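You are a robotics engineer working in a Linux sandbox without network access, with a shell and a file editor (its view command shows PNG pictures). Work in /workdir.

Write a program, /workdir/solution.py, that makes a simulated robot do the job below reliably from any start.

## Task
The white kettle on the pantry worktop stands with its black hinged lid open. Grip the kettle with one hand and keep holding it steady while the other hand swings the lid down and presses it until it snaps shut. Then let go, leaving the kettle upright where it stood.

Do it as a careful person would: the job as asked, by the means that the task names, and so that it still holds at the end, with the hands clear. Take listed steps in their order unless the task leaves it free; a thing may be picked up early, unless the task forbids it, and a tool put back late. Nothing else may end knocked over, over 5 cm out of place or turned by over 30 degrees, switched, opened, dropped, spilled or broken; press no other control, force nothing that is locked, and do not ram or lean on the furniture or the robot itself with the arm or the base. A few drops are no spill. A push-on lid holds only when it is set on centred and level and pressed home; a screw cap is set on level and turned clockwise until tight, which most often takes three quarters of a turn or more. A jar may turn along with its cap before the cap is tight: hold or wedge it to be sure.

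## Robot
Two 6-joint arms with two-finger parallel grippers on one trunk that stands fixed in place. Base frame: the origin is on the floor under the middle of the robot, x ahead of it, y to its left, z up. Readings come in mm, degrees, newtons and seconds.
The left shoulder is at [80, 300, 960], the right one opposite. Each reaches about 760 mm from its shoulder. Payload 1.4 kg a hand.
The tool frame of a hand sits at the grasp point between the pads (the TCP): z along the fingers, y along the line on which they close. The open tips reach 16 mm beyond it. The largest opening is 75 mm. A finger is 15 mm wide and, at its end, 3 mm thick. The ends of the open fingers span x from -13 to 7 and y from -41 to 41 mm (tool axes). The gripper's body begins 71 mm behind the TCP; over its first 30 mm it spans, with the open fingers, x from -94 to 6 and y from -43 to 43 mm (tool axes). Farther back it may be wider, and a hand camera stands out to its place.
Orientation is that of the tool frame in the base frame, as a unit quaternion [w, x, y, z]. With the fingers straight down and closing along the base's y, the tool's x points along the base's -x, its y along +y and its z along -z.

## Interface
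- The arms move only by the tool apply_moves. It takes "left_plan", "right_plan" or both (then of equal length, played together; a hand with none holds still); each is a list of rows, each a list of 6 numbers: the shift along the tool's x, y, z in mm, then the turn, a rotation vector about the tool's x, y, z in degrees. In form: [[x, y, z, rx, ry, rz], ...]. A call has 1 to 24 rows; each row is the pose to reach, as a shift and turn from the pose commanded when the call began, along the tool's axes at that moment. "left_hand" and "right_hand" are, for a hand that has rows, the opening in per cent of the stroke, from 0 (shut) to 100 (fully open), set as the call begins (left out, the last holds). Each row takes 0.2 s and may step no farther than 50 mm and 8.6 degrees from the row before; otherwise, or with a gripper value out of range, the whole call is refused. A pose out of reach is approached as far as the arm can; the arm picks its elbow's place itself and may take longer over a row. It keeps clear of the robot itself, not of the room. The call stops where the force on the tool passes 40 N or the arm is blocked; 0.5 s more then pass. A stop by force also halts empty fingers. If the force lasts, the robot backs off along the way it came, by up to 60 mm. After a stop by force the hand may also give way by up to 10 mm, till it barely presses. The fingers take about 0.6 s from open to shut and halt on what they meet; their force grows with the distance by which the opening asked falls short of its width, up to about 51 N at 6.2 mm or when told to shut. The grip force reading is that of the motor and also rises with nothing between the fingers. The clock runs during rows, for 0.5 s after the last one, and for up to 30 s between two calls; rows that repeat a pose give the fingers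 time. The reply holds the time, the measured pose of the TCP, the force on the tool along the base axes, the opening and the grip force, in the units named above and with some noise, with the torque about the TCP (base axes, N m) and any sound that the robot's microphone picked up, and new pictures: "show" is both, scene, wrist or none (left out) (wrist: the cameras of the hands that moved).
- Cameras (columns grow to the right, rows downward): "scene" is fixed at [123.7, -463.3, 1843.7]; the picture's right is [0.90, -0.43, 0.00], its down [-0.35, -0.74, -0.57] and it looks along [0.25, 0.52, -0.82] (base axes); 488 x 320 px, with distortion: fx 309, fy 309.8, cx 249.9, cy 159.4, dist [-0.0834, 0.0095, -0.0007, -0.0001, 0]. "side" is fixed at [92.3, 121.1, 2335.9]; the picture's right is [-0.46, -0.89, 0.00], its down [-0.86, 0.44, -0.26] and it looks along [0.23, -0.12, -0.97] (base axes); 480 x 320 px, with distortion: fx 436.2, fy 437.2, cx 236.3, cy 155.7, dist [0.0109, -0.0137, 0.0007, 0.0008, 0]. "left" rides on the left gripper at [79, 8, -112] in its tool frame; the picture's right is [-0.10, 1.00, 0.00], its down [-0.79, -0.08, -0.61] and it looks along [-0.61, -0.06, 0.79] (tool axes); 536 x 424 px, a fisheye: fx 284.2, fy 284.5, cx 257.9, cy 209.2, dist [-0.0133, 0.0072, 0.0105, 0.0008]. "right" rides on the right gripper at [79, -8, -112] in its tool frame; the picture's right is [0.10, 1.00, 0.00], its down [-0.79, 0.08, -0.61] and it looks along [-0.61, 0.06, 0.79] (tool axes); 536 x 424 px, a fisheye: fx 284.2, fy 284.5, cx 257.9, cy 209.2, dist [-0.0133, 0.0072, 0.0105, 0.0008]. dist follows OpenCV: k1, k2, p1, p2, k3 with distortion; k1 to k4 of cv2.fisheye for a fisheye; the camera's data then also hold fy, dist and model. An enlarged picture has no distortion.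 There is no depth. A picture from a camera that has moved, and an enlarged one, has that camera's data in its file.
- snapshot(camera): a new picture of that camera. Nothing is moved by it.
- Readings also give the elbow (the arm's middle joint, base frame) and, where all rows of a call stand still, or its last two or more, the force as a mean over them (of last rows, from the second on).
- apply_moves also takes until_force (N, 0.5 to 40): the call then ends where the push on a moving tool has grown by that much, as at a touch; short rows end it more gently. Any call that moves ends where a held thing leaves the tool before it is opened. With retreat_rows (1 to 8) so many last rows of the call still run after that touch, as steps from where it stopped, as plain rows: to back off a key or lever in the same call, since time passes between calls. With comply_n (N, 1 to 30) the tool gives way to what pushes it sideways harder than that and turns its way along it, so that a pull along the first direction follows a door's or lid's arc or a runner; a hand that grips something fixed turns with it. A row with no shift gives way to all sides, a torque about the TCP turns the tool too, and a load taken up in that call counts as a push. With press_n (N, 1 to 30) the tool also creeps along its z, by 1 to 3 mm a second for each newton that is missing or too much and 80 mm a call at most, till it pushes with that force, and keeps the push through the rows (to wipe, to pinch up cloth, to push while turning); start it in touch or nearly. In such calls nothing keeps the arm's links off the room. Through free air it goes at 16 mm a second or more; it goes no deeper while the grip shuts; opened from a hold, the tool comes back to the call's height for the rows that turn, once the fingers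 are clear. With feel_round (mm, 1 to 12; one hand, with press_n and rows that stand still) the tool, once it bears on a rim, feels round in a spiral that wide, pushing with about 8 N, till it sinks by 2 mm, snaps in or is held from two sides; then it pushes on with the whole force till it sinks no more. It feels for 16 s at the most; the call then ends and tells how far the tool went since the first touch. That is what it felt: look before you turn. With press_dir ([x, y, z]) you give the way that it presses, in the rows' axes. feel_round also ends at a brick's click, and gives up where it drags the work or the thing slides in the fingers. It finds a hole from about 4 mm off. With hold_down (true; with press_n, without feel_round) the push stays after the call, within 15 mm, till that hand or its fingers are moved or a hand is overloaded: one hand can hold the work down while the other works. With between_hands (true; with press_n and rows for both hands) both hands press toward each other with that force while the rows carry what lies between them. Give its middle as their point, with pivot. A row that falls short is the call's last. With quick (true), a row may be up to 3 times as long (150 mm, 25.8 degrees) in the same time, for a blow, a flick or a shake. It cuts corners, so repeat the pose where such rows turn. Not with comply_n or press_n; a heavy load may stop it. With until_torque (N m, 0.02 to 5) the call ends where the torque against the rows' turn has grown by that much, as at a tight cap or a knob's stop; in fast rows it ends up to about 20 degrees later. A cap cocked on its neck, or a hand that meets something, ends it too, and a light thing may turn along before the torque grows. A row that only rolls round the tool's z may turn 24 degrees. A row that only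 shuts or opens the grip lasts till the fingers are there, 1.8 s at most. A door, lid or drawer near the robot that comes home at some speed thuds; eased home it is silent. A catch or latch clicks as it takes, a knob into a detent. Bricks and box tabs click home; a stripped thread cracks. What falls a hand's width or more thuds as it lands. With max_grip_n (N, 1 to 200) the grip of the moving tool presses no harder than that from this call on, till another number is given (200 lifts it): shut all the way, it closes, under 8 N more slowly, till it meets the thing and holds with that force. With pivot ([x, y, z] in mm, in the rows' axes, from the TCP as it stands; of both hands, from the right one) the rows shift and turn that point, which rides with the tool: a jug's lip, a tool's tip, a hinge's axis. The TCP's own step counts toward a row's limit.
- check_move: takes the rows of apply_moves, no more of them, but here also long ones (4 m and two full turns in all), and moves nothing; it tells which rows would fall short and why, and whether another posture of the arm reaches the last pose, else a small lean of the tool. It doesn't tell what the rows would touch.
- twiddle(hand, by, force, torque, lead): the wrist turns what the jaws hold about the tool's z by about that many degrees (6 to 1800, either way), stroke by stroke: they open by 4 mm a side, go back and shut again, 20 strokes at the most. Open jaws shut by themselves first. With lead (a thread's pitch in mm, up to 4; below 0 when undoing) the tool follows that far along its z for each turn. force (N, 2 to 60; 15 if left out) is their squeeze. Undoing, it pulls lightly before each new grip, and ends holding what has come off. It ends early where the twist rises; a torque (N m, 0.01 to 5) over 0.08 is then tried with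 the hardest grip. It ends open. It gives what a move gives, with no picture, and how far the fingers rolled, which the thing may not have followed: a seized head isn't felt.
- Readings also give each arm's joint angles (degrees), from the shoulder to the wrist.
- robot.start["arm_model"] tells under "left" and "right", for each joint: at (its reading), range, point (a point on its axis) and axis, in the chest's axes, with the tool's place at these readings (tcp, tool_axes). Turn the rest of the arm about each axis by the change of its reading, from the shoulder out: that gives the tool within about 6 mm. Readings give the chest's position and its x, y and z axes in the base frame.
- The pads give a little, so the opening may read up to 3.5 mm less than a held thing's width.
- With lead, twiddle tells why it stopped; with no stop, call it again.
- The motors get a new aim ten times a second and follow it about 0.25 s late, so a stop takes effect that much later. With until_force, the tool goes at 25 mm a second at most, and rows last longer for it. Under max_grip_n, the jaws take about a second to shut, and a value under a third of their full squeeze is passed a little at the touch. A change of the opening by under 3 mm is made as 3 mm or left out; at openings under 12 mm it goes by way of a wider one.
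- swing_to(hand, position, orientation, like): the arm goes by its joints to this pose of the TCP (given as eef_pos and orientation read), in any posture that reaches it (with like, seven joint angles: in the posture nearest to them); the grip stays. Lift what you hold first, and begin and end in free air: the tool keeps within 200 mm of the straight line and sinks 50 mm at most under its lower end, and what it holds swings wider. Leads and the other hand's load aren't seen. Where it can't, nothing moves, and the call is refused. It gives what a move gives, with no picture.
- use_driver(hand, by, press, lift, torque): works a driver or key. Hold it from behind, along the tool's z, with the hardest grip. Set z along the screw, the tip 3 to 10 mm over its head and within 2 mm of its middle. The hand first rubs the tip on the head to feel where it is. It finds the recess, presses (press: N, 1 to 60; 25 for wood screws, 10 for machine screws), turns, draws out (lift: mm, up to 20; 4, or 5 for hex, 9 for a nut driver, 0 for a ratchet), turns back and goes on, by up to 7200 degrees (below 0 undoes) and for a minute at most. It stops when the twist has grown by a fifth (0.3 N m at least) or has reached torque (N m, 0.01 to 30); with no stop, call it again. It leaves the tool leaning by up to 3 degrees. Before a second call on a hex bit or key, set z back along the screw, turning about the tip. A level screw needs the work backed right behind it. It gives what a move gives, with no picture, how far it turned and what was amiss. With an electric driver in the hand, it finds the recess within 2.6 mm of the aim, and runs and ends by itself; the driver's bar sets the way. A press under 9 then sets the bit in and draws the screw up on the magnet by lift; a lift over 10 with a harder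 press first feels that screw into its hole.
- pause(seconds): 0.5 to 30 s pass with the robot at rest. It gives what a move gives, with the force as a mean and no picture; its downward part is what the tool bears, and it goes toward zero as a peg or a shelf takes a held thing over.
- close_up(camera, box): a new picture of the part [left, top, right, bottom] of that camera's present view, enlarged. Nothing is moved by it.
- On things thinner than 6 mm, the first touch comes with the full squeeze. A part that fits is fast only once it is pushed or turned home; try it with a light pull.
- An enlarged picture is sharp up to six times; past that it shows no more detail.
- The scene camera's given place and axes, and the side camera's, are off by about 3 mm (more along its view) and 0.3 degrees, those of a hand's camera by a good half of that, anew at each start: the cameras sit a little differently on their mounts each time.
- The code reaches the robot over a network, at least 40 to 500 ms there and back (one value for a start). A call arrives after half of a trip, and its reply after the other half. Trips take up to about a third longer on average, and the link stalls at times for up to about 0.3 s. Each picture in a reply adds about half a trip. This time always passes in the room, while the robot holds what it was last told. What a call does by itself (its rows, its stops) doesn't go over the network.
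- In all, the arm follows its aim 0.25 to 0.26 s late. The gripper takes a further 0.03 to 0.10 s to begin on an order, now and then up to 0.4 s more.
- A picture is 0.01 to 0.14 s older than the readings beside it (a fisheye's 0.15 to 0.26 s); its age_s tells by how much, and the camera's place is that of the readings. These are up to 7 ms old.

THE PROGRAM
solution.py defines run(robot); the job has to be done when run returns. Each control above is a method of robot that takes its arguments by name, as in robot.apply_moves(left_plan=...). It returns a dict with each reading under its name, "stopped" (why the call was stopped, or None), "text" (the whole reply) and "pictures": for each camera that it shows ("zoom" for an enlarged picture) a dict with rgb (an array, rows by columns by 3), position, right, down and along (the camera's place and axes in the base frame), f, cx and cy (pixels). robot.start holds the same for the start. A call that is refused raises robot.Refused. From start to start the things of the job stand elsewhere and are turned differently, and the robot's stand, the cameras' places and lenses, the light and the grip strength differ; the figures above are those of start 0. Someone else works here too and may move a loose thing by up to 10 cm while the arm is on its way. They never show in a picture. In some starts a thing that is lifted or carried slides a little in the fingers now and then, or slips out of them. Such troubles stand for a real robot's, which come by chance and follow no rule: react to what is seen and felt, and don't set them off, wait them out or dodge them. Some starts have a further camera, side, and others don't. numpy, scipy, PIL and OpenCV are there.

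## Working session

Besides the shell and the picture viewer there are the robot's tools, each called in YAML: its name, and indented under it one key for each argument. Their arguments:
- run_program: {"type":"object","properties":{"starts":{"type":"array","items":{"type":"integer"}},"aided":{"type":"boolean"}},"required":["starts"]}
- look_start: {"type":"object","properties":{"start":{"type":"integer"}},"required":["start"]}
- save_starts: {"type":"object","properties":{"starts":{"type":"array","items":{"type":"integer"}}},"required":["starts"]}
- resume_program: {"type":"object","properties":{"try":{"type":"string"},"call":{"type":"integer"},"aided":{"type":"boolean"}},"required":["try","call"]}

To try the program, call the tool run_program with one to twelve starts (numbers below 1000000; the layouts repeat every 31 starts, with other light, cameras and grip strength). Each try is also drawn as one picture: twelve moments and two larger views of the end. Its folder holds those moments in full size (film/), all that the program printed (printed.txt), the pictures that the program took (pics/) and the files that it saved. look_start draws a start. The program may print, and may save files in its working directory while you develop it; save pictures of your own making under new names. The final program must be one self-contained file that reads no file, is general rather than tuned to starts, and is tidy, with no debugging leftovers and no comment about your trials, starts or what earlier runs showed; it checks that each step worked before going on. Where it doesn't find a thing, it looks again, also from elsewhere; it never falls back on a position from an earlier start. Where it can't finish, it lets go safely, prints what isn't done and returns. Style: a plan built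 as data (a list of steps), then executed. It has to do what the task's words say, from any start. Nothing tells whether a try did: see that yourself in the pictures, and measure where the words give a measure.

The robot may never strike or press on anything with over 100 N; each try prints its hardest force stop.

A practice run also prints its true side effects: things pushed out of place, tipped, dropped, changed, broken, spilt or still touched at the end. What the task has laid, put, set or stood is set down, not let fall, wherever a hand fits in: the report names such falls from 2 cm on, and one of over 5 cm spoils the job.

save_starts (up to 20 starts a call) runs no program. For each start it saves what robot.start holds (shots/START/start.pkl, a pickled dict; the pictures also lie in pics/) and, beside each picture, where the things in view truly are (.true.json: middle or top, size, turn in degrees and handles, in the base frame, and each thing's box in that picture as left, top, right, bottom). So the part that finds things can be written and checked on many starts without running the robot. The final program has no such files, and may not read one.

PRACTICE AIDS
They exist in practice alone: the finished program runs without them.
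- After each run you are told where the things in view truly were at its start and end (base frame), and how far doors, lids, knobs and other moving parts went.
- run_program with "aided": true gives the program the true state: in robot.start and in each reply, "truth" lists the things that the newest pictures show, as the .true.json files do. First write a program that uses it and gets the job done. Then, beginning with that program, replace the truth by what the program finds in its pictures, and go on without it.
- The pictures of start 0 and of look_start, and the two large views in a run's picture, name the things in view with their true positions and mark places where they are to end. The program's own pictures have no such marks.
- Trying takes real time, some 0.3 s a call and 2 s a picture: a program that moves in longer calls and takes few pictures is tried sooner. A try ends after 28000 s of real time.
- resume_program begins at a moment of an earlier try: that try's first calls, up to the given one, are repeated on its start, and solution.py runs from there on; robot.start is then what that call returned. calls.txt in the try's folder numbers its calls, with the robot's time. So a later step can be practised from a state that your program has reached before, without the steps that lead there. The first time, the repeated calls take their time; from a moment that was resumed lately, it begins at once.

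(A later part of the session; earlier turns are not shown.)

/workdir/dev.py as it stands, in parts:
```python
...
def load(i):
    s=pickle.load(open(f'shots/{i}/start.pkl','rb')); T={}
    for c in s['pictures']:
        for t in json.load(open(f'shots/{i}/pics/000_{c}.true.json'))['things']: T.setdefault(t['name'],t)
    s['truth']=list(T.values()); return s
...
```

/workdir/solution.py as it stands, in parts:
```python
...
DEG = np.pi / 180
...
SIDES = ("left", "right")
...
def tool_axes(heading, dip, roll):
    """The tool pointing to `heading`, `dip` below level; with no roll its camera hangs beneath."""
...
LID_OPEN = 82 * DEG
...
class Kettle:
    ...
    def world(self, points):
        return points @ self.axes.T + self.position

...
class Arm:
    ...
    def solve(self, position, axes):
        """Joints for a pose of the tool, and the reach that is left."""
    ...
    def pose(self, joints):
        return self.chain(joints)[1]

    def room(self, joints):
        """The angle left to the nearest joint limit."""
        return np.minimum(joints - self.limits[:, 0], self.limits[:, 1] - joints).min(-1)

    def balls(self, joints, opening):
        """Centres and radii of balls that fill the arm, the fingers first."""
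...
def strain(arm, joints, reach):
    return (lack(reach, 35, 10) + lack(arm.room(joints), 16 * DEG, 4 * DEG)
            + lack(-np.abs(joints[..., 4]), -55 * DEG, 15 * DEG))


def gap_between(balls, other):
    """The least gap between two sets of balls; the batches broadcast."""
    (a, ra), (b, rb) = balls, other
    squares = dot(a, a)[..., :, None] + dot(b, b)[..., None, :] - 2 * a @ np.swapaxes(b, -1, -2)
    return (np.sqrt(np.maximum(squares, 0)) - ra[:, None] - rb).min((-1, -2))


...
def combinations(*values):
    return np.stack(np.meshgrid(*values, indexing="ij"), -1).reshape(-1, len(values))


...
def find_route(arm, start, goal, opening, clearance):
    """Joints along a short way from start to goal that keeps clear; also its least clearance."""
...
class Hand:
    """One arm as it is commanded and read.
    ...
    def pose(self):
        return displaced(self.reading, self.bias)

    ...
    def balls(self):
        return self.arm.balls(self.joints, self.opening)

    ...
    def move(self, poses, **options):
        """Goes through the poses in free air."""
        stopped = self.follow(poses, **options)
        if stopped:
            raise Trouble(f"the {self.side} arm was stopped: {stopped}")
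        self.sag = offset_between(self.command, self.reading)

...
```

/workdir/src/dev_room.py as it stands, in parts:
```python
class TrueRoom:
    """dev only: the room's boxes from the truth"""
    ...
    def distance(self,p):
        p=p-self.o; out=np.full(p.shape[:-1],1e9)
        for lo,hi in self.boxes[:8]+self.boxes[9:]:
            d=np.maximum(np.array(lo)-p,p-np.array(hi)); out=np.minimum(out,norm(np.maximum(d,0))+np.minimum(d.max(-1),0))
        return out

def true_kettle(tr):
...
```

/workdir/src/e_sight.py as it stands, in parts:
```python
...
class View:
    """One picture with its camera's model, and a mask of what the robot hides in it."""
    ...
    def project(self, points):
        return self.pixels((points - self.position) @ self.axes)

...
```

```bash
cd /workdir; cat src/dev_room.py src/dev_vis.py src/dev_exp1.py src/dev_exp2.py dev.py t7.py t4.py
```

```text
class TrueRoom:
    """dev only: the room's boxes from the truth"""
    def __init__(self, truth):
        b=[t for t in truth if t['name']=='bread roll'][0]['centre']
        self.o=np.array([b[0]-498,b[1]-240,0.])
        self.boxes=[((690,-440,0),(950,-260,1245)),((630,210,0),(960,560,1015)),((370,-2000,0),(1000,2000,910)),((1000,-2000,0),(1500,2000,3000)),
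                    ((459,-325,0),(537,-210,1005)),((458,198,0),(540,282,964)),((720,-125,0),(900,55,935)),((400,380,0),(600,580,930)),((-150,-380,850),(130,380,900)),((600,680,0),(1000,1200,1200))]
    def distance(self,p):
        p=p-self.o; out=np.full(p.shape[:-1],1e9)
        for lo,hi in self.boxes[:8]+self.boxes[9:]:
            d=np.maximum(np.array(lo)-p,p-np.array(hi)); out=np.minimum(out,norm(np.maximum(d,0))+np.minimum(d.max(-1),0))
        return out

def true_kettle(tr):
    k=[t for t in tr if t['name']=='kettle'][0]
    l=[t for t in tr if t['name']=='kettle lid']
    a=np.radians(k['yaw'])
    if l:
        ax=l[0]['axis']; a=a+0.5*wrap(np.arctan2(-ax[0],ax[1])-a)
    return Kettle([k['centre'][0]-31.5*np.cos(a),k['centre'][1]-31.5*np.sin(a),k['foot_top_z'][0]],a)

def rd(r,s):
    w,x,y,z=r[s+'_orientation']; return np.array(r[s+'_eef_pos']),Rotation.from_quat([x,y,z,w]).as_matrix()
def masked(pic,reply,arms,k,own=None,bias={}):
    v=View(pic)
    for s,a in arms.items():
        pose=rd(reply,s)
        if s!=own and s in bias: pose=displaced(pose,bias[s])
        C,r=a.balls(a.solve(*pose)[0],reply[s+'_opening'])
        for n,g in enumerate(CONVEX_GROUPS):
            if s==own and n>3: continue
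            if s==own or k is None or norm(C[g]-v.position).min()<norm(k.position+100*UP-v.position)+60: v.cover(C[g],r[g]+(2 if s==own else 8))
    return v
def picture(v,cam,ang,s=1.2,text=''):
    im=dev.gam(dev.big(v.picture,s),.65)
    m=cv2.resize(v.usable,im.shape[1::-1],interpolation=cv2.INTER_NEAREST)==0; im[m]=im[m]*[1,.75,.75]
    e=Edges(v,cam,ang); sup,vis=e.support(1.5)
    for u,q,ok in zip((e.pixels+.5)*s-.5,sup,vis):
        if ok: cv2.circle(im,(int(round(u[0])),int(round(u[1]))),1,(0,int(255*min(1,1.5*q)),int(255*min(1,2*(1-q)))),-1)
    cv2.putText(im,text,(5,20),0,.6,(255,0,255),2); return im
def partsup(sup,parts): return ' '.join(f'{n[:3]}{sup[parts==i].mean():.2f}/{(parts==i).sum()}' for i,n in enumerate(PARTS) if (parts==i).any())
import dev
import pickle
class Station:
    def __init__(self, robot):
        self.robot, self.reply = robot, dict(robot.start); self.log=[]; self.tag=''
    def call(self, name, **kw):
        r=getattr(self.robot,name)(**kw); self.reply={**self.reply,**r}
        self.log.append(dict(name=name,kw=kw,r=r,tag=self.tag)); return r

def run(robot):
    S=Station(robot); H={s:Hand(S,s) for s in SIDES}
    try: job(S,H)
    except Exception as e:
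        import traceback; traceback.print_exc()
    pickle.dump(dict(start=robot.start,log=S.log),open('log.pkl','wb'))

def job(S,H):
    tr=S.reply['truth']; k=true_kettle(tr); room=TrueRoom(tr)
    def note(tag,h,look=True):
        S.tag=tag
        if look: S.call('snapshot',camera=h.side)
        l=[t for t in S.reply.get('truth',[]) if t['name']=='kettle lid']
        extra=[x for x in S.reply['text'].split('\n') if not x.startswith(('left_','right_','chest','t:'))]
        print(tag,'sag',h.sag[:3].round(1),(h.sag[3:]/DEG).round(1),'off',offset_between(h.command,h.reading)[:3].round(1),'F',h.force,'op',h.opening,'lid',l[0]['now'] if l else None,extra if not look else '')
    for h in H.values():
        p,R=h.reading
        h.move([(np.array([p[0],p[1],max(p[2],1030)]),R)],step=40)
        sg=1 if h.side=='left' else -1
        ready=(np.array([310,sg*300,1180.]),tool_axes(-sg*35*DEG,45*DEG,0))
        h.move([ready],step=40); note('ready',h)
    res=[(*choose_plan(H[a].arm,H[b].arm,k,room),a,b) for a,b in (SIDES,SIDES[::-1])]
    cost,g,st,a,b=min(res,key=lambda r:r[0]); A,B=H[a],H[b]
    def travel(h,other,pose,opening,lid=LID_OPEN):
        ob=other.balls()
        def clear(balls):
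            c,r=balls
            return np.minimum((np.minimum(k.distance(c,lid),room.distance(c))-r).min(-1),gap_between(balls,ob))
        path,gap=find_route(h.arm,h.joints,h.arm.solve(*pose)[0],opening,clear)
        P,R=h.arm.pose(path); print('route gap',round(gap))
        h.move(list(zip(P,R)),step=40,angle=7*DEG,opening=opening)
    G=grip_pose(k,g)
    travel(A,B,backed(G,100),GRIP_OPENING); note('pre',A)
    A.settle(backed(G,100)); note('pre2',A)
    for d in (50,0):
        A.move([backed(G,d)]); A.settle(backed(G,d)); note(f'app{d}',A)
    A.set_fingers(0,max_grip_n=30); note('shut',A,False); note('shut',A)
    P0=stroke_pose(k,st,np.array(BEHIND_LID))
    travel(B,A,backed(P0,70),0); B.settle(backed(P0,70)); note('lidpre',B)
    B.move([P0]); B.settle(P0); note('behind',B)
    for ang in (82,70,55,40,25,12,6,3,0,-3,-6,-9):
        stop=B.follow([stroke_pose(k,st,np.array(ang*DEG))],step=8,show='scene' if ang<13 else 'wrist'); S.log[-1]['tag']=f'a{ang}'
        note(f'a{ang}',B,False)
        if stop: print(stop); break
    up=stroke_pose(k,st,np.array(35*DEG)); B.move([up]); note('up',B); S.call('snapshot',camera='scene'); note('up',B,False)
    B.move([backed(up,100)]); note('back',B)
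    A.set_fingers(GRIP_OPENING); A.move([backed(G,100)]); note('end',A)
import pickle
K=np.array([80,80,80,10,10,10.])
def run(robot):
    class S:
        reply=dict(robot.start)
        def call(name,**kw):
            r=getattr(robot,name)(**kw); S.reply={**S.reply,**r}; return r
    h=Hand(S,'left'); arm=h.arm
    def show(tag):
        r=S.reply
        l=[t['now'] for t in r.get('truth',[]) if t['name']=='kettle lid']
        extra=[x for x in r['text'].split('\n') if not x.startswith(('left_','right_','chest','t:','left joints'))]
        print(tag,r['left_eef_pos'],r['left_joint angles'],r['left_ft_force'],l,extra)
    h.command=(np.array([579.2,9.2,1152.3])-[2.5,-6.3,20.7],h.reading[1])
    h.command=displaced(h.command,np.concatenate([np.zeros(3),np.zeros(3)]))
    D=pickle.load(open('/workdir/runs/005_start10/log.pkl','rb')) if False else None
    h.command=CMD
    q=h.joints; p=arm.pose(q)
    J=np.array([offset_between(p,arm.pose(q+1e-5*np.eye(6)[j]))/1e-5 for j in range(6)])
    tipo=p[1]@FINGERTIP
    Jt=(J[:,:3]+np.cross(J[:,3:],tipo))/1000
    per=Jt@(-UP)/K; print('deg/N',(per/DEG).round(2))
    def trial(name,levels,step,direction=-UP,**kw):
        per=Jt@direction/K; last=0
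        h.send(between(h.command,arm.pose(q),8,2*DEG))
        for F in levels:
            fs=np.arange(last+step,F+1e-6,step); last=F
            stop=h.send([arm.pose(q+f*per) for f in fs],**kw)
            if stop:
                import re
                f=fs[int(re.search(r'row (\d+)',stop).group(1))-1]; o=offset_between(arm.pose(q),arm.pose(q+f*per))
                print(name,'stop at',f,'dq',(f*per/DEG).round(1),'mm',norm(o[:3]).round(),'deg',(norm(o[3:])/DEG).round(1),stop[-70:-45]); return
        show(name+' ok')
        h.send([arm.pose(q+f*per) for f in np.arange(F-2,-1,-2)])
    trial('small',[4,8,12]+list(range(13,27)),1)
    trial('one',[24],1)
    trial('slow',[8,16,24],0.5)
    trial('fast',[27],3)
    ahead=unit(p[1][:,2]*[1,1,0])
    trial('tilted',[8,12,14,16,18,20,22,24,26],1,unit(-UP+0.35*ahead))
CMD=(np.array([576.7304368473176, 15.405165582214746, 1131.5427815524347]),np.array([[-0.3823434524059459, 0.2869181639732977, 0.8783458610277015], [-0.3075972411028546, 0.8568334333146095, -0.41378787418218577], [-0.8713193568768092, -0.428385847964766, -0.23934941736986454]]))
import numpy as np, cv2, pickle, json
def proj(c,P):
    d=np.asarray(P,float)-c['position']; X=d@c['right']; Y=d@c['down']; Z=d@c['along']
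    m=c.get('model'); fy=c.get('fy',c['f'])
    if m=='fisheye':
        r=np.hypot(X,Y)+1e-9; t=np.arctan2(r,Z); k=c['dist']; t2=t*t
        s=t*(1+t2*(k[0]+t2*(k[1]+t2*(k[2]+t2*k[3]))))/r; x,y=X*s,Y*s
    else:
        x,y=X/Z,Y/Z
        if m=='radial':
            k=c['dist']; r2=x*x+y*y; s=1+r2*(k[0]+r2*(k[1]+r2*k[4]))
            x,y=x*s+2*k[2]*x*y+k[3]*(r2+2*x*x), y*s+k[2]*(r2+2*y*y)+2*k[3]*x*y
    return np.stack([c['cx']+c['f']*x,c['cy']+fy*y],-1)
def kpose(tr):
    k=[t for t in tr if t['name']=='kettle'][0]
    l=[t for t in tr if t['name']=='kettle lid']
    a=np.radians(k['yaw'])
    if l:
        ax=l[0]['axis']; a2=np.arctan2(-ax[0],ax[1]); a=a+0.5*((a2-a+np.pi)%(2*np.pi)-np.pi)
    return np.array([k['centre'][0]-31.5*np.cos(a),k['centre'][1]-31.5*np.sin(a),k['foot_top_z'][0]]),a
def Rz(a): return np.array([[np.cos(a),-np.sin(a),0],[np.sin(a),np.cos(a),0],[0,0,1]])
def big(c,s):
    return cv2.resize(c['rgb'][:,:,::-1],None,fx=s,fy=s,interpolation=cv2.INTER_CUBIC)
def draw(im,c,P,s,col=(0,0,255),closed=False):
    u=(proj(c,P)+0.5)*s-0.5
    cv2.polylines(im,[np.round(u*16).astype(np.int32)],closed,col,1,cv2.LINE_AA,4)
def dots(im,c,P,s,col=(0,0,255),r=1):
    for u in (proj(c,P)+0.5)*s-0.5:
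        if np.all(np.abs(u)<1e4): cv2.circle(im,(int(round(u[0])),int(round(u[1]))),r,col,-1)
def grid(ims,n):
    h=max(i.shape[0] for i in ims); w=max(i.shape[1] for i in ims)
    ims=[cv2.copyMakeBorder(i,0,h-i.shape[0],0,w-i.shape[1],0) for i in ims]
    while len(ims)%n: ims.append(np.zeros_like(ims[0]))
    return np.vstack([np.hstack(ims[i:i+n]) for i in range(0,len(ims),n)])
def gam(im,g=0.55): return (255*(im/255.)**g).astype(np.uint8)
def load(i):
    s=pickle.load(open(f'shots/{i}/start.pkl','rb')); T={}
    for c in s['pictures']:
        for t in json.load(open(f'shots/{i}/pics/000_{c}.true.json'))['things']: T.setdefault(t['name'],t)
    s['truth']=list(T.values()); return s
def src(*names):
    import glob
    return ''.join(open(glob.glob(f'src/{n}*.py')[0]).read() for n in names)
from dev import *
import time
exec(src('a_','b_','c_','d_','e_','f_','g_','dev_room','dev_vis'))
D=pickle.load(open('runs/005_start10/log.pkl','rb')); L=D['log']; k=true_kettle(D['start']['truth']); arms={s:Arm(s,D['start']) for s in SIDES}
ims=[]; reply=dict(D['start'])
for i,e in enumerate(L):
    reply.update(e['r'])
    for n,c in (e['r'].get('pictures') or {}).items():
        if (e['tag'],n) in (('ready','left'),('pre2','right'),('app0','right'),('lidpre','left'),('behind','left'),('a25','left')):
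            ang=[t for t in e['r']['truth'] if t['name']=='kettle lid'][0]['now']*DEG
            t=time.time(); v=masked(c,reply,arms,k,n); tcp=rd(reply,n)[0]
            b,sup,parts=find_bias(v,k,ang,tcp,np.zeros(6),np.array([14,14,14,3*DEG,3*DEG,3*DEG]))
            print(e['tag'],b[:3].round(1),(b[3:]/DEG).round(1),round(sup.mean(),2),partsup(sup,parts),round(time.time()-t,1))
            ims.append(picture(v,biased_camera(v,k,tcp,b),ang,1.15,e['tag']))
cv2.imwrite('pics/z.png',grid(ims,3))
from dev import *
import time,sys
exec(src('a_','b_','c_','f_','dev_room'))
def report(holder,closer,k,room,g,st):
    p,R=grip_pose(k,g); j,re=holder.solve(p,R); C,r=holder.balls(j,GRIP_OPENING)
    p2,R2=stroke_pose(k,st[None],STROKE_ANGLES); j2,re2=closer.solve(p2,R2); C2,r2=closer.balls(j2,0)
    return (f"g h{g[0]:.0f} sw{g[1]/DEG:.0f} dip{g[2]/DEG:.0f} reach{re:.0f} room{holder.room(j)/DEG:.0f} body{(k.body_distance(C)-r).min():.0f} clut{(room.distance(C)-r).min():.0f} low{(C[:-4,2]-r[:-4]).min()-910:.0f} c{grip_cost(holder,k,room,g[None])[0][0]:.1f}"
      f" | s {st[:2].round().astype(int)} {(st[2:]/DEG).round().astype(int)} reach{re2.min():.0f} room{closer.room(j2).min()/DEG:.0f} c{stroke_cost(closer,k,room,st[None])[0][0]:.1f} gap{gap_between((C2,r2),(C,r)).min():.0f}")
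if __name__=='__main__':
  for i in map(int,sys.argv[1:]):
    s=load(i); k=true_kettle(s['truth']); room=TrueRoom(s['truth']); A={x:Arm(x,s) for x in SIDES}
    t=time.time(); res=[]
    for h,c in (SIDES,SIDES[::-1]):
        res.append((*choose_plan(A[h],A[c],k,room),h,c))
    res.sort(key=lambda r:r[0]); cost,g,st,h,c=res[0]
    print(i,f'yaw{k.yaw/DEG:.0f} {h[0]} {cost:.1f}/{res[1][0]:.0f}',report(A[h],A[c],k,room,g,st),f'{time.time()-t:.0f}s',flush=True)
```

```bash
cd /workdir; cat > t8.py <<'EOF'
from dev import *
import glob
for f in sorted(glob.glob('runs/00[34]*/zooms.pkl')):
    D=pickle.load(open(f,'rb')); print(f,type(D), (D.keys() if isinstance(D,dict) else len(D)))
    it=D.items() if isinstance(D,dict) else enumerate(D)
    for k,v in it:
        if isinstance(v,dict): print('  ',k,{a:(b.shape if hasattr(b,'shape') and b.size>9 else b) for a,b in v.items() if a in('rgb','f','model')} or list(v.keys())[:8])
        else: print('  ',k,type(v), len(v) if hasattr(v,'__len__') else '')
D=pickle.load(open('runs/005_start10/log.pkl','rb'))
for i,e in enumerate(D['log']):
    if e['r'].get('pictures'): print(i,e['name'],e['tag'],list(e['r']['pictures']))
print(D['start']['truth'])
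EOF
python3 t8.py | cut -c1-1500
```

```text
runs/003_start22/zooms.pkl <class 'dict'> dict_keys(['scene', 'side'])
   scene {'f': 736.3, 'rgb': (321, 488, 3)}
   side {'f': 764.7, 'rgb': (320, 480, 3)}
runs/003_start4/zooms.pkl <class 'dict'> dict_keys(['scene', 'side'])
   scene {'f': 708.6, 'rgb': (321, 488, 3)}
   side {'f': 748.6, 'rgb': (320, 480, 3)}
runs/004_start10/zooms.pkl <class 'dict'> dict_keys(['truth', 'start', 'scene', 'scene_r', 'side', 'side_r'])
   truth <class 'list'> 11
   start ['stopped', 'text', 't', 'left_eef_pos', 'left_orientation', 'left_ft_force', 'left_ft_torque', 'left_opening']
   scene {'f': 990.7, 'rgb': (321, 488, 3)}
   scene_r {'f': 1360.2, 'rgb': (321, 488, 3)}
   side {'f': 1084.5, 'rgb': (320, 480, 3)}
   side_r {'f': 1156.5, 'rgb': (320, 480, 3)}
runs/004_start13/zooms.pkl <class 'dict'> dict_keys(['truth', 'start', 'scene', 'scene_r', 'side', 'side_r'])
   truth <class 'list'> 12
   start ['stopped', 'text', 't', 'left_eef_pos', 'left_orientation', 'left_ft_force', 'left_ft_torque', 'left_opening']
   scene {'f': 1010.0, 'rgb': (321, 488, 3)}
   scene_r <class 'NoneType'> 
   side {'f': 1068.1, 'rgb': (320, 480, 3)}
   side_r {'f': 1070.1, 'rgb': (320, 480, 3)}
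runs/004_start18/zooms.pkl <class 'dict'> dict_keys(['truth', 'start', 'scene', 'scene_r', 'side', 'side_r'])
   truth <class 'list'> 12
   start ['stopped', 'text', 't', 'left_eef_pos', 'left_orientation', 'left_ft_force', 'left_ft_torque', 'left_opening']
   scene {'f': 965.3, 'rgb': (321, 488, 3)}
   scene_r {'f': 1311.2, 'rgb': (321, 488, 3)}
   side {'f': 1043.7, 'rgb': (320, 480, 3)}
   side_r {'f': 1070.1, 'rgb': (320, 480, 3)}
runs/004_start4/zooms.pkl <class 'dict'> dict_keys(['truth', 'start', 'scene', 'scene_r', 'side', 'side_r'])
   truth <class 'list'> 10
   start ['stopped', 'text', 't', 'left_eef_pos', 'left_orientation', 'left_ft_force', 'left_ft_torque', 'left_opening']
   scene {'f': 949.5, 'rgb': (321, 488, 3)}
   scene_r {'f': 1266.0, 'rgb': (321, 488, 3)}
   side {'f': 1003.7, 'rgb': (320, 480, 3)}
   side_r {'f': 1156.2, 'rgb': (320, 480, 3)}
2 snapshot ready ['left']
5 snapshot ready ['right']
7 snapshot pre ['right']
9 snapshot pre2 ['right']
12 snapshot app50 ['right']
14 snapshot app0 ['right']
16 snapshot shut ['right']
22 snapshot lidpre ['left']
25 snapshot behind ['left']
26 apply_moves a82 ['left']
27 apply_moves a70 ['left']
28 apply_moves a55 ['left']
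29 apply_moves a40 ['left']
30 apply_moves a25 ['left']
31 apply_moves a12 ['scene']
32 apply_moves a6 ['scene']
33 apply_moves a3 ['scene']
34 apply_moves a0 ['scene']
35 apply_moves a-3 ['scene']
36 apply_moves a-6 ['scene']
37 apply_moves a-9 ['scene']
39 snapshot up ['left']
40 snapshot up ['scene']
42 snapshot back ['left']
45 snapshot end ['right']
[{'name': 'kettle', 'centre': [562.0, -53.0, 1008.0], 'size': [219.0, 156.0, 196.0], 'yaw': -133.0, 'tilt': 0, 'foot_top_z': [910.0, 1106.0], 'handles': [[498.0, -121.0, 1023.0]]}, {'name': 'kettle lid', 'centre': [548.0, -69.0, 1166.0], 'handles': [[533.0, -84.0, 1186.0]], 'moves': 'turns', 'axis': [0.73, -0.68, 0.0], 'pivot': [542.0, -75.0, 1109.0], 'now': 81.9, 'shut_open': [0.0, 82.0]}, {'name': 'mug', 'centre': [548.0, -310.0, 957.0], 'size': [116.0, 78.0, 95.0], 'yaw': -72.0, 'tilt': 0, 'foot_top_z': [910.0, 1005.0], 'handles': [[565.0, -361.0, 965.0]]}, {'name': 'bread roll', 'centre': [548.0, 190.0, 933.0], 'corners': [[529.0, 231.0, 927.0], [509.0, 172.0, 922.0], [569.0, 149.0, 926.0], [589.0, 209.0, 928.0]], 'top_z': 964.0}, {'name': 'side plate', 'centre': [548.0, 430.0, 920.0], 'size': [200.0, 197.0, 20.0], 'yaw': 0.0, 'tilt': 0, 'foot_top_z': [910.0, 930.0]}, {'name': 'teaspoon', 'centre': [528.0, -480.0, 917.0], 'size': [140.0, 29.0, 14.0], 'yaw': 10.0, 'tilt': 0, 'foot_top_z': [910.0, 924.0], 'handles': [[509.0, -483.0, 917.0]]}, {'name': 'kettle switch', 'centre': [476.0, -4.0, 932.0], 'handles': [[471.0, -3.0, 936.0]], 'moves': 'turns', 'axis': [-0.23, -0.97, 0.0], 'pivot': [514.0, -13.0, 932.0], 'now': -0.0, 'shut_open': [0.0, 14.0]}, {'name': 'sandwich press switch', 'centre': [697.0, 190.0, 938.0], 'handles': [[695.0, 190.0, 931.0]], 'moves': 'turns', 'axis': [0.0, -1.0, 0.0], 'pivot': [699.0, 190.0,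 938.0], 'now': -7.0, 'shut_open': [-7.0, 7.0]}, {'name':
```

```bash
cd /workdir; cat > src/dev_exp3.py <<'EOF'
import pickle
class Station:
    def __init__(self, robot):
        self.robot, self.reply = robot, dict(robot.start); self.log=[]; self.tag=''
    def call(self, name, **kw):
        r=getattr(self.robot,name)(**kw); self.reply={**self.reply,**r}
        self.log.append(dict(name=name,kw=kw,r=r,tag=self.tag)); return r

def run(robot):
    S=Station(robot); H={s:Hand(S,s) for s in SIDES}
    try: job(S,H)
    except Exception as e:
        import traceback; traceback.print_exc()
    pickle.dump(dict(start=robot.start,log=S.log),open('log.pkl','wb'))

def job(S,H):
    tr=S.reply['truth']; k=true_kettle(tr); room=TrueRoom(tr); pics=dict(S.reply['pictures'])
    READY={}
    for h in H.values():
        p,R=h.reading
        h.move([(np.array([p[0],p[1],max(p[2],1030)]),R)],step=40)
        sg=1 if h.side=='left' else -1
        READY[h.side]=(np.array([310,sg*300,1180.]),tool_axes(-sg*45*DEG,60*DEG,0))
        h.move([READY[h.side]],step=40)
    S.tag='ready'
    for c in pics:
        S.call('snapshot',camera=c)
        if c in SIDES: continue
        u=View(pics[c]).project(k.world(combinations([-85,145],[-115,85],[0,310])))
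        lo,hi=u.min(0),u.max(0); m=(lo+hi)/2; w=max(hi[0]-lo[0],1.5*(hi[1]-lo[1]))/2
        H_,W_=pics[c]['rgb'].shape[:2]
        S.call('close_up',camera=c,box=[int(max(m[0]-w,0)),int(max(m[1]-w/1.5,0)),int(min(m[0]+w,W_)),int(min(m[1]+w/1.5,H_))])
    def travel(h,other,pose,opening,lid=LID_OPEN):
        ob=other.balls()
        def clear(balls):
            c,r=balls
            return np.minimum((np.minimum(k.distance(c,lid),room.distance(c))-r).min(-1),gap_between(balls,ob))
        path,gap=find_route(h.arm,h.joints,h.arm.solve(*pose)[0],opening,clear)
        P,R=h.arm.pose(path)
        h.move(list(zip(P,R)),step=40,angle=7*DEG,opening=opening)
    rng=np.random.default_rng(1)
    for a,b in (SIDES,SIDES[::-1]):
        h=H[a]; done=[]
        n=6000
        R=tool_axes(rng.uniform(-2.2,2.2,n),rng.uniform(0.3,1.5,n),rng.uniform(-2,2,n))
        look=R@np.array([-0.61,0,0.79]); d=rng.uniform(290,380,n)
        cam=k.world(np.array([20,0,140.]))-d[:,None]*look
        P=cam-R@np.array([79,0,-112.])
        j,re=h.arm.solve(P,R); C,r=h.arm.balls(j,75)
        ok=(strain(h.arm,j,re)<0.5)&((np.minimum(k.distance(C,LID_OPEN),room.distance(C))-r).min(1)>60)&(gap_between((C,r),H[b].balls())>70)
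        idx=np.where(ok)[0]
        for t in range(3):
            ref=[look[i] for i in done] or [np.array([1,0,-.3])]
            i=idx[np.argmin(np.max([look[idx]@x for x in ref],0))]; done.append(i)
            travel(h,H[b],(P[i],R[i]),75); S.tag='orbit'; S.call('pause',seconds=0.5); S.call('snapshot',camera=a)
        travel(h,H[b],READY[a],75)
EOF
cat src/{a_,b_,c_,d_,e_,f_,g_}*.py src/dev_room.py src/dev_exp3.py > solution.py; python3 -c "import solution"
```

```text
(no output)
```

run_program:
  starts: [0,5,12,20]
  aided: true

```text
start 0: the program ran to its end; ended at 68 s after 35 calls; force stops 0; side effects: none; picture: runs/010_start0/film.png
truly, at the start (base frame, mm): kettle middle [481.0, 19.0, 1008.0], turned 0.0 degrees; kettle lid middle [503.0, 20.0, 1166.0], turned to 81.9 degrees (shut 0.0, open 82.0); bread roll middle [498.0, 290.0, 933.0]; teaspoon middle [478.0, -380.0, 917.0], turned 10.0 degrees; mug middle [498.0, -210.0, 957.0], turned -72.0 degrees; side plate middle [498.0, 530.0, 920.0], turned 0.0 degrees; kettle switch middle [505.0, -78.0, 932.0], turned to -0.0 degrees (shut 0.0, open 14.0); coffee machine switch middle [693.0, -348.0, 928.0], turned to -7.0 degrees (shut -7.0, open 7.0); pantry unit cupboard door middle [427.0, -128.0, 515.0], turned to 0.0 degrees (shut 0.0, open 94.0); snack cupboard second door middle [407.0, 430.0, 480.0], turned to 0.0 degrees (shut 0.0, open 92.0)
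truly, at the end (base frame, mm): kettle middle [485.0, 45.0, 1008.0], turned 6.0 degrees; kettle lid middle [457.0, 43.0, 1112.0], turned to 2.8 degrees (shut 0.0, open 82.0); mug middle [498.0, -210.0, 957.0], turned -72.0 degrees; kettle switch middle [518.0, -49.0, 932.0], turned to 0.0 degrees (shut 0.0, open 14.0); bread roll middle [528.0, 267.0, 933.0]; teaspoon middle [478.0, -380.0, 917.0], turned 10.0 degrees
truly, parts that move: kettle lid turns from 0 (shut) to 82 (open) degrees: 81.9 at the start, 2.5 to 81.9 on the way, 2.8 at the end; kettle switch turns from 0 (shut) to 14 (open) degrees: -0 at the start, -0 to -0 on the way, 0 at the end; coffee machine switch turns from -7 (shut) to 7 (open) degrees: -7 at the start, -7 to -7 on the way, -7 at the end; pantry unit cupboard door turns from 0 (shut) to 94 (open) degrees: 0 at the start, 0 to 0 on the way, 0 at the end; snack cupboard second door turns from 0 (shut) to 92 (open) degrees: 0 at the start, 0 to 0 on the way, 0 at the end; sandwich press switch turns from -7 (shut) to 7 (open) degrees: -7 at the start, -7 to -7 on the way, -7 at the end; sandwich press plate turns from 0 (shut) to 100 (open) degrees: -0 at the start, -0 to -0 on the way, -0 at the end; microwave timer dial turns from 0 (shut) to 300 (open) degrees: -0 at the start, -0 to -0 on the way, -0 at the end

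start 5: the program ran to its end; ended at 61 s after 35 calls; force stops 0; side effects: bread roll on the floor; bread roll was pushed out of place; bread roll was dropped, not set down; picture: runs/010_start5/film.png
truly, at the start (base frame, mm): kettle middle [536.0, 65.0, 1008.0], turned -153.0 degrees; kettle lid middle [517.0, 55.0, 1166.0], turned to 81.9 degrees (shut 0.0, open 82.0); kettle switch middle [471.0, 140.0, 932.0], turned to -0.0 degrees (shut 0.0, open 14.0); bread roll middle [548.0, 290.0, 933.0]; teaspoon middle [528.0, -380.0, 917.0], turned 10.0 degrees; mug middle [548.0, -210.0, 957.0], turned -72.0 degrees; side plate middle [548.0, 530.0, 920.0], turned 0.0 degrees; sandwich press switch middle [697.0, 290.0, 938.0], turned to -7.0 degrees (shut -7.0, open 7.0); pantry unit cupboard door middle [477.0, -128.0, 515.0], turned to 0.0 degrees (shut 0.0, open 94.0)
truly, at the end (base frame, mm): kettle middle [623.0, 179.0, 1008.0], turned 167.0 degrees; kettle lid middle [651.0, 172.0, 1112.0], turned to 2.9 degrees (shut 0.0, open 82.0); mug middle [548.0, -210.0, 957.0], turned -72.0 degrees; coffee jug middle [798.0, -290.0, 1016.0], turned -180.0 degrees; teaspoon middle [528.0, -380.0, 917.0], turned 10.0 degrees; coffee machine lid middle [865.0, -289.0, 1216.0], turned to -0.0 degrees (shut 0.0, open 100.0); coffee machine switch middle [743.0, -348.0, 928.0], turned to -7.0 degrees (shut -7.0, open 7.0); coffee machine middle [860.0, -290.0, 1057.0], turned -90.0 degrees; kettle base middle [848.0, 18.0, 921.0], turned -90.0 degrees; kettle switch middle [622.0, 279.0, 932.0], turned to 0.0 degrees (shut 0.0, open 14.0)
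truly, parts that move: kettle lid turns from 0 (shut) to 82 (open) degrees: 81.9 at the start, 2.9 to 81.9 on the way, 2.9 at the end; kettle switch turns from 0 (shut) to 14 (open) degrees: -0 at the start, -0 to -0 on the way, 0 at the end; sandwich press switch turns from -7 (shut) to 7 (open) degrees: -7 at the start, -7 to -7 on the way, -7 at the end; pantry unit cupboard door turns from 0 (shut) to 94 (open) degrees: 0 at the start, 0 to 0 on the way, 0 at the end; sandwich press plate turns from 0 (shut) to 100 (open) degrees: -0 at the start, -0 to -0 on the way, -0 at the end; microwave timer dial turns from 0 (shut) to 300 (open) degrees: -0 at the start, -0 to -0 on the way, -0 at the end; microwave power dial turns from 0 (shut) to 180 (open) degrees: 180 at the start, 180 to 180 on the way, 180 at the end; coffee machine lid turns from 0 (shut) to 100 (open) degrees: -0 at the start, -0 to -0 on the way, -0 at the end

start 12: the program ran to its end; ended at 21 s after 15 calls; force stops 0; side effects: bread roll was pushed out of place; kettle is still touched; bread roll is still touched; picture: runs/010_start12/film.png
truly, at the start (base frame, mm): kettle middle [471.0, 20.0, 1008.0], turned -94.0 degrees; kettle lid middle [470.0, -2.0, 1166.0], turned to 81.9 degrees (shut 0.0, open 82.0); mug middle [498.0, -260.0, 957.0], turned -72.0 degrees; teaspoon middle [478.0, -430.0, 917.0], turned 10.0 degrees; bread roll middle [498.0, 240.0, 933.0]; side plate middle [498.0, 480.0, 920.0], turned 0.0 degrees; kettle switch middle [373.0, 2.0, 932.0], turned to -0.0 degrees (shut 0.0, open 14.0); sandwich press switch middle [647.0, 240.0, 938.0], turned to -7.0 degrees (shut -7.0, open 7.0); coffee machine switch middle [693.0, -398.0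, 928.0], turned to -7.0 degrees (shut -7.0, open 7.0); pantry unit cupboard door middle [427.0, -178.0, 515.0], turned to 0.0 degrees (shut 0.0, open 94.0); snack cupboard second door middle [407.0, 380.0, 480.0], turned to 0.0 degrees (shut 0.0, open 92.0)
truly, at the end (base frame, mm): kettle middle [469.0, 6.0, 1008.0], turned -94.0 degrees; kettle lid middle [468.0, -15.0, 1166.0], turned to 81.8 degrees (shut 0.0, open 82.0); bread roll middle [654.0, 142.0, 948.0]; sandwich press switch middle [647.0, 240.0, 938.0], turned to -7.0 degrees (shut -7.0, open 7.0); mug middle [498.0, -260.0, 957.0], turned -72.0 degrees; kettle base middle [798.0, -32.0, 921.0], turned -90.0 degrees; sandwich press plate middle [761.0, 350.0, 1003.0], turned to -0.0 degrees (shut 0.0, open 100.0); sandwich press middle [784.0, 350.0, 944.0], turned -90.0 degrees; teaspoon middle [478.0, -430.0, 917.0], turned 10.0 degrees; kettle switch middle [371.0, -12.0, 932.0], turned to 0.0 degrees (shut 0.0, open 14.0); sandwich press cord middle [959.0, 174.0, 949.0]; sandwich press plug middle [988.0, 145.0, 1080.0], turned -90.0 degrees; side plate middle [498.0, 480.0, 920.0], turned 0.0 degrees; coffee machine switch middle [693.0, -398.0, 928.0], turned to -7.0 degrees (shut -7.0, open 7.0); kettle base cord middle [952.0, -130.0, 945.0]; coffee jug middle [748.0, -340.0, 1016.0], turned -180.0 degrees
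truly, parts that move: kettle lid turns from 0 (shut) to 82 (open) degrees: 81.9 at the start, 81.8 to 81.9 on the way, 81.8 at the end; kettle switch turns from 0 (shut) to 14 (open) degrees: -0 at the start, -0 to -0 on the way, 0 at the end; sandwich press switch turns from -7 (shut) to 7 (open) degrees: -7 at the start, -7 to -7 on the way, -7 at the end; coffee machine switch turns from -7 (shut) to 7 (open) degrees: -7 at the start, -7 to -7 on the way, -7 at the end; pantry unit cupboard door turns from 0 (shut) to 94 (open) degrees: 0 at the start, 0 to 0 on the way, 0 at the end; snack cupboard second door turns from 0 (shut) to 92 (open) degrees: 0 at the start, 0 to 0 on the way, 0 at the end; sandwich press plate turns from 0 (shut) to 100 (open) degrees: -0 at the start, -0 to -0 on the way, -0 at the end; microwave timer dial turns from 0 (shut) to 300 (open) degrees: -0 at the start, -0 to -0 on the way, -0 at the end
Traceback (most recent call last):
  File "solution.py", line 886, in run
    try: job(S,H)
         ~~~^^^^^
  File "solution.py", line 930, in job
    travel(h,H[b],(P[i],R[i]),75); S.tag='orbit'; S.call('pause',seconds=0.5); S.call('snapshot',camera=a)
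    ~~~~~~^^^^^^^^^^^^^^^^^^^^^^^
  File "solution.py", line 915, in travel
    h.move(list(zip(P,R)),step=40,angle=7*DEG,opening=opening)
    ~~~~~~^^^^^^^^^^^^^^^^^^^^^^^^^^^^^^^^^^^^^^^^^^^^^^^^^^^^
  File "solution.py", line 840, in move
    raise Trouble(f"the {self.side} arm was stopped: {stopped}")
<run_path>.Trouble: the left arm was stopped: stopped in row 24 (left hand): the arm was blocked (forearm on something outside); the commanded pose is now the measured one

start 20: the program ran to its end; ended at 47 s after 34 calls; force stops 0; side effects: none; picture: runs/010_start20/film.png
truly, at the start (base frame, mm): kettle middle [555.0, -7.0, 1008.0], turned 85.0 degrees; kettle lid middle [557.0, 15.0, 1166.0], turned to 81.9 degrees (shut 0.0, open 82.0); mug middle [498.0, -260.0, 957.0], turned -72.0 degrees; bread roll middle [498.0, 240.0, 933.0]; teaspoon middle [478.0, -430.0, 917.0], turned 10.0 degrees; side plate middle [498.0, 480.0, 920.0], turned 0.0 degrees; sandwich press switch middle [647.0, 240.0, 938.0], turned to -7.0 degrees (shut -7.0, open 7.0); coffee machine switch middle [693.0, -398.0, 928.0], turned to -7.0 degrees (shut -7.0, open 7.0); pantry unit cupboard door middle [427.0, -178.0, 515.0], turned to 0.0 degrees (shut 0.0, open 94.0); snack cupboard second door middle [407.0, 380.0, 480.0], turned to 0.0 degrees (shut 0.0, open 92.0); mug middle [551.0, 670.0, 957.0], turned 0.0 degrees
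truly, at the end (base frame, mm): kettle middle [555.0, -7.0, 1008.0], turned 85.0 degrees; kettle lid middle [557.0, 15.0, 1166.0], turned to 81.9 degrees (shut 0.0, open 82.0); mug middle [498.0, -260.0, 957.0], turned -72.0 degrees; coffee jug middle [748.0, -340.0, 1016.0], turned -180.0 degrees; teaspoon middle [478.0, -430.0, 917.0], turned 10.0 degrees; coffee machine switch middle [693.0, -398.0, 928.0], turned to -7.0 degrees (shut -7.0, open 7.0); bread roll middle [478.0, 219.0, 933.0]; coffee machine lid middle [815.0, -339.0, 1216.0], turned to -0.0 degrees (shut 0.0, open 100.0); coffee machine middle [810.0, -340.0, 1057.0], turned -90.0 degrees; kettle switch middle [653.0, 8.0, 932.0], turned to -0.0 degrees (shut 0.0, open 14.0); kettle base middle [798.0, -32.0, 921.0], turned -90.0 degrees; sandwich press switch middle [702.0, 200.0, 938.0], turned to -7.0 degrees (shut -7.0, open 7.0); kettle base plug middle [988.0, -170.0, 1080.0], turned -90.0 degrees; kettle base cord middle [952.0, -130.0, 945.0]
truly, parts that move: kettle lid turns from 0 (shut) to 82 (open) degrees: 81.9 at the start, 81.9 to 81.9 on the way, 81.9 at the end; sandwich press switch turns from -7 (shut) to 7 (open) degrees: -7 at the start, -7 to -7 on the way, -7 at the end; coffee machine switch turns from -7 (shut) to 7 (open) degrees: -7 at the start, -7 to -7 on the way, -7 at the end; pantry unit cupboard door turns from 0 (shut) to 94 (open) degrees: 0 at the start, 0 to 0 on the way, 0 at the end; snack cupboard second door turns from 0 (shut) to 92 (open) degrees: 0 at the start, 0 to 0 on the way, 0 at the end; sandwich press plate turns from 0 (shut) to 100 (open) degrees: -0 at the start, -0 to -0 on the way, -0 at the end; microwave timer dial turns from 0 (shut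) to 300 (open) degrees: -0 at the start, -0 to -0 on the way, -0 at the end; microwave power dial turns from 0 (shut) to 180 (open) degrees: 180 at the start, 180 to 180 on the way, 180 at the end
```

View /workdir/runs/010_start5/film.png

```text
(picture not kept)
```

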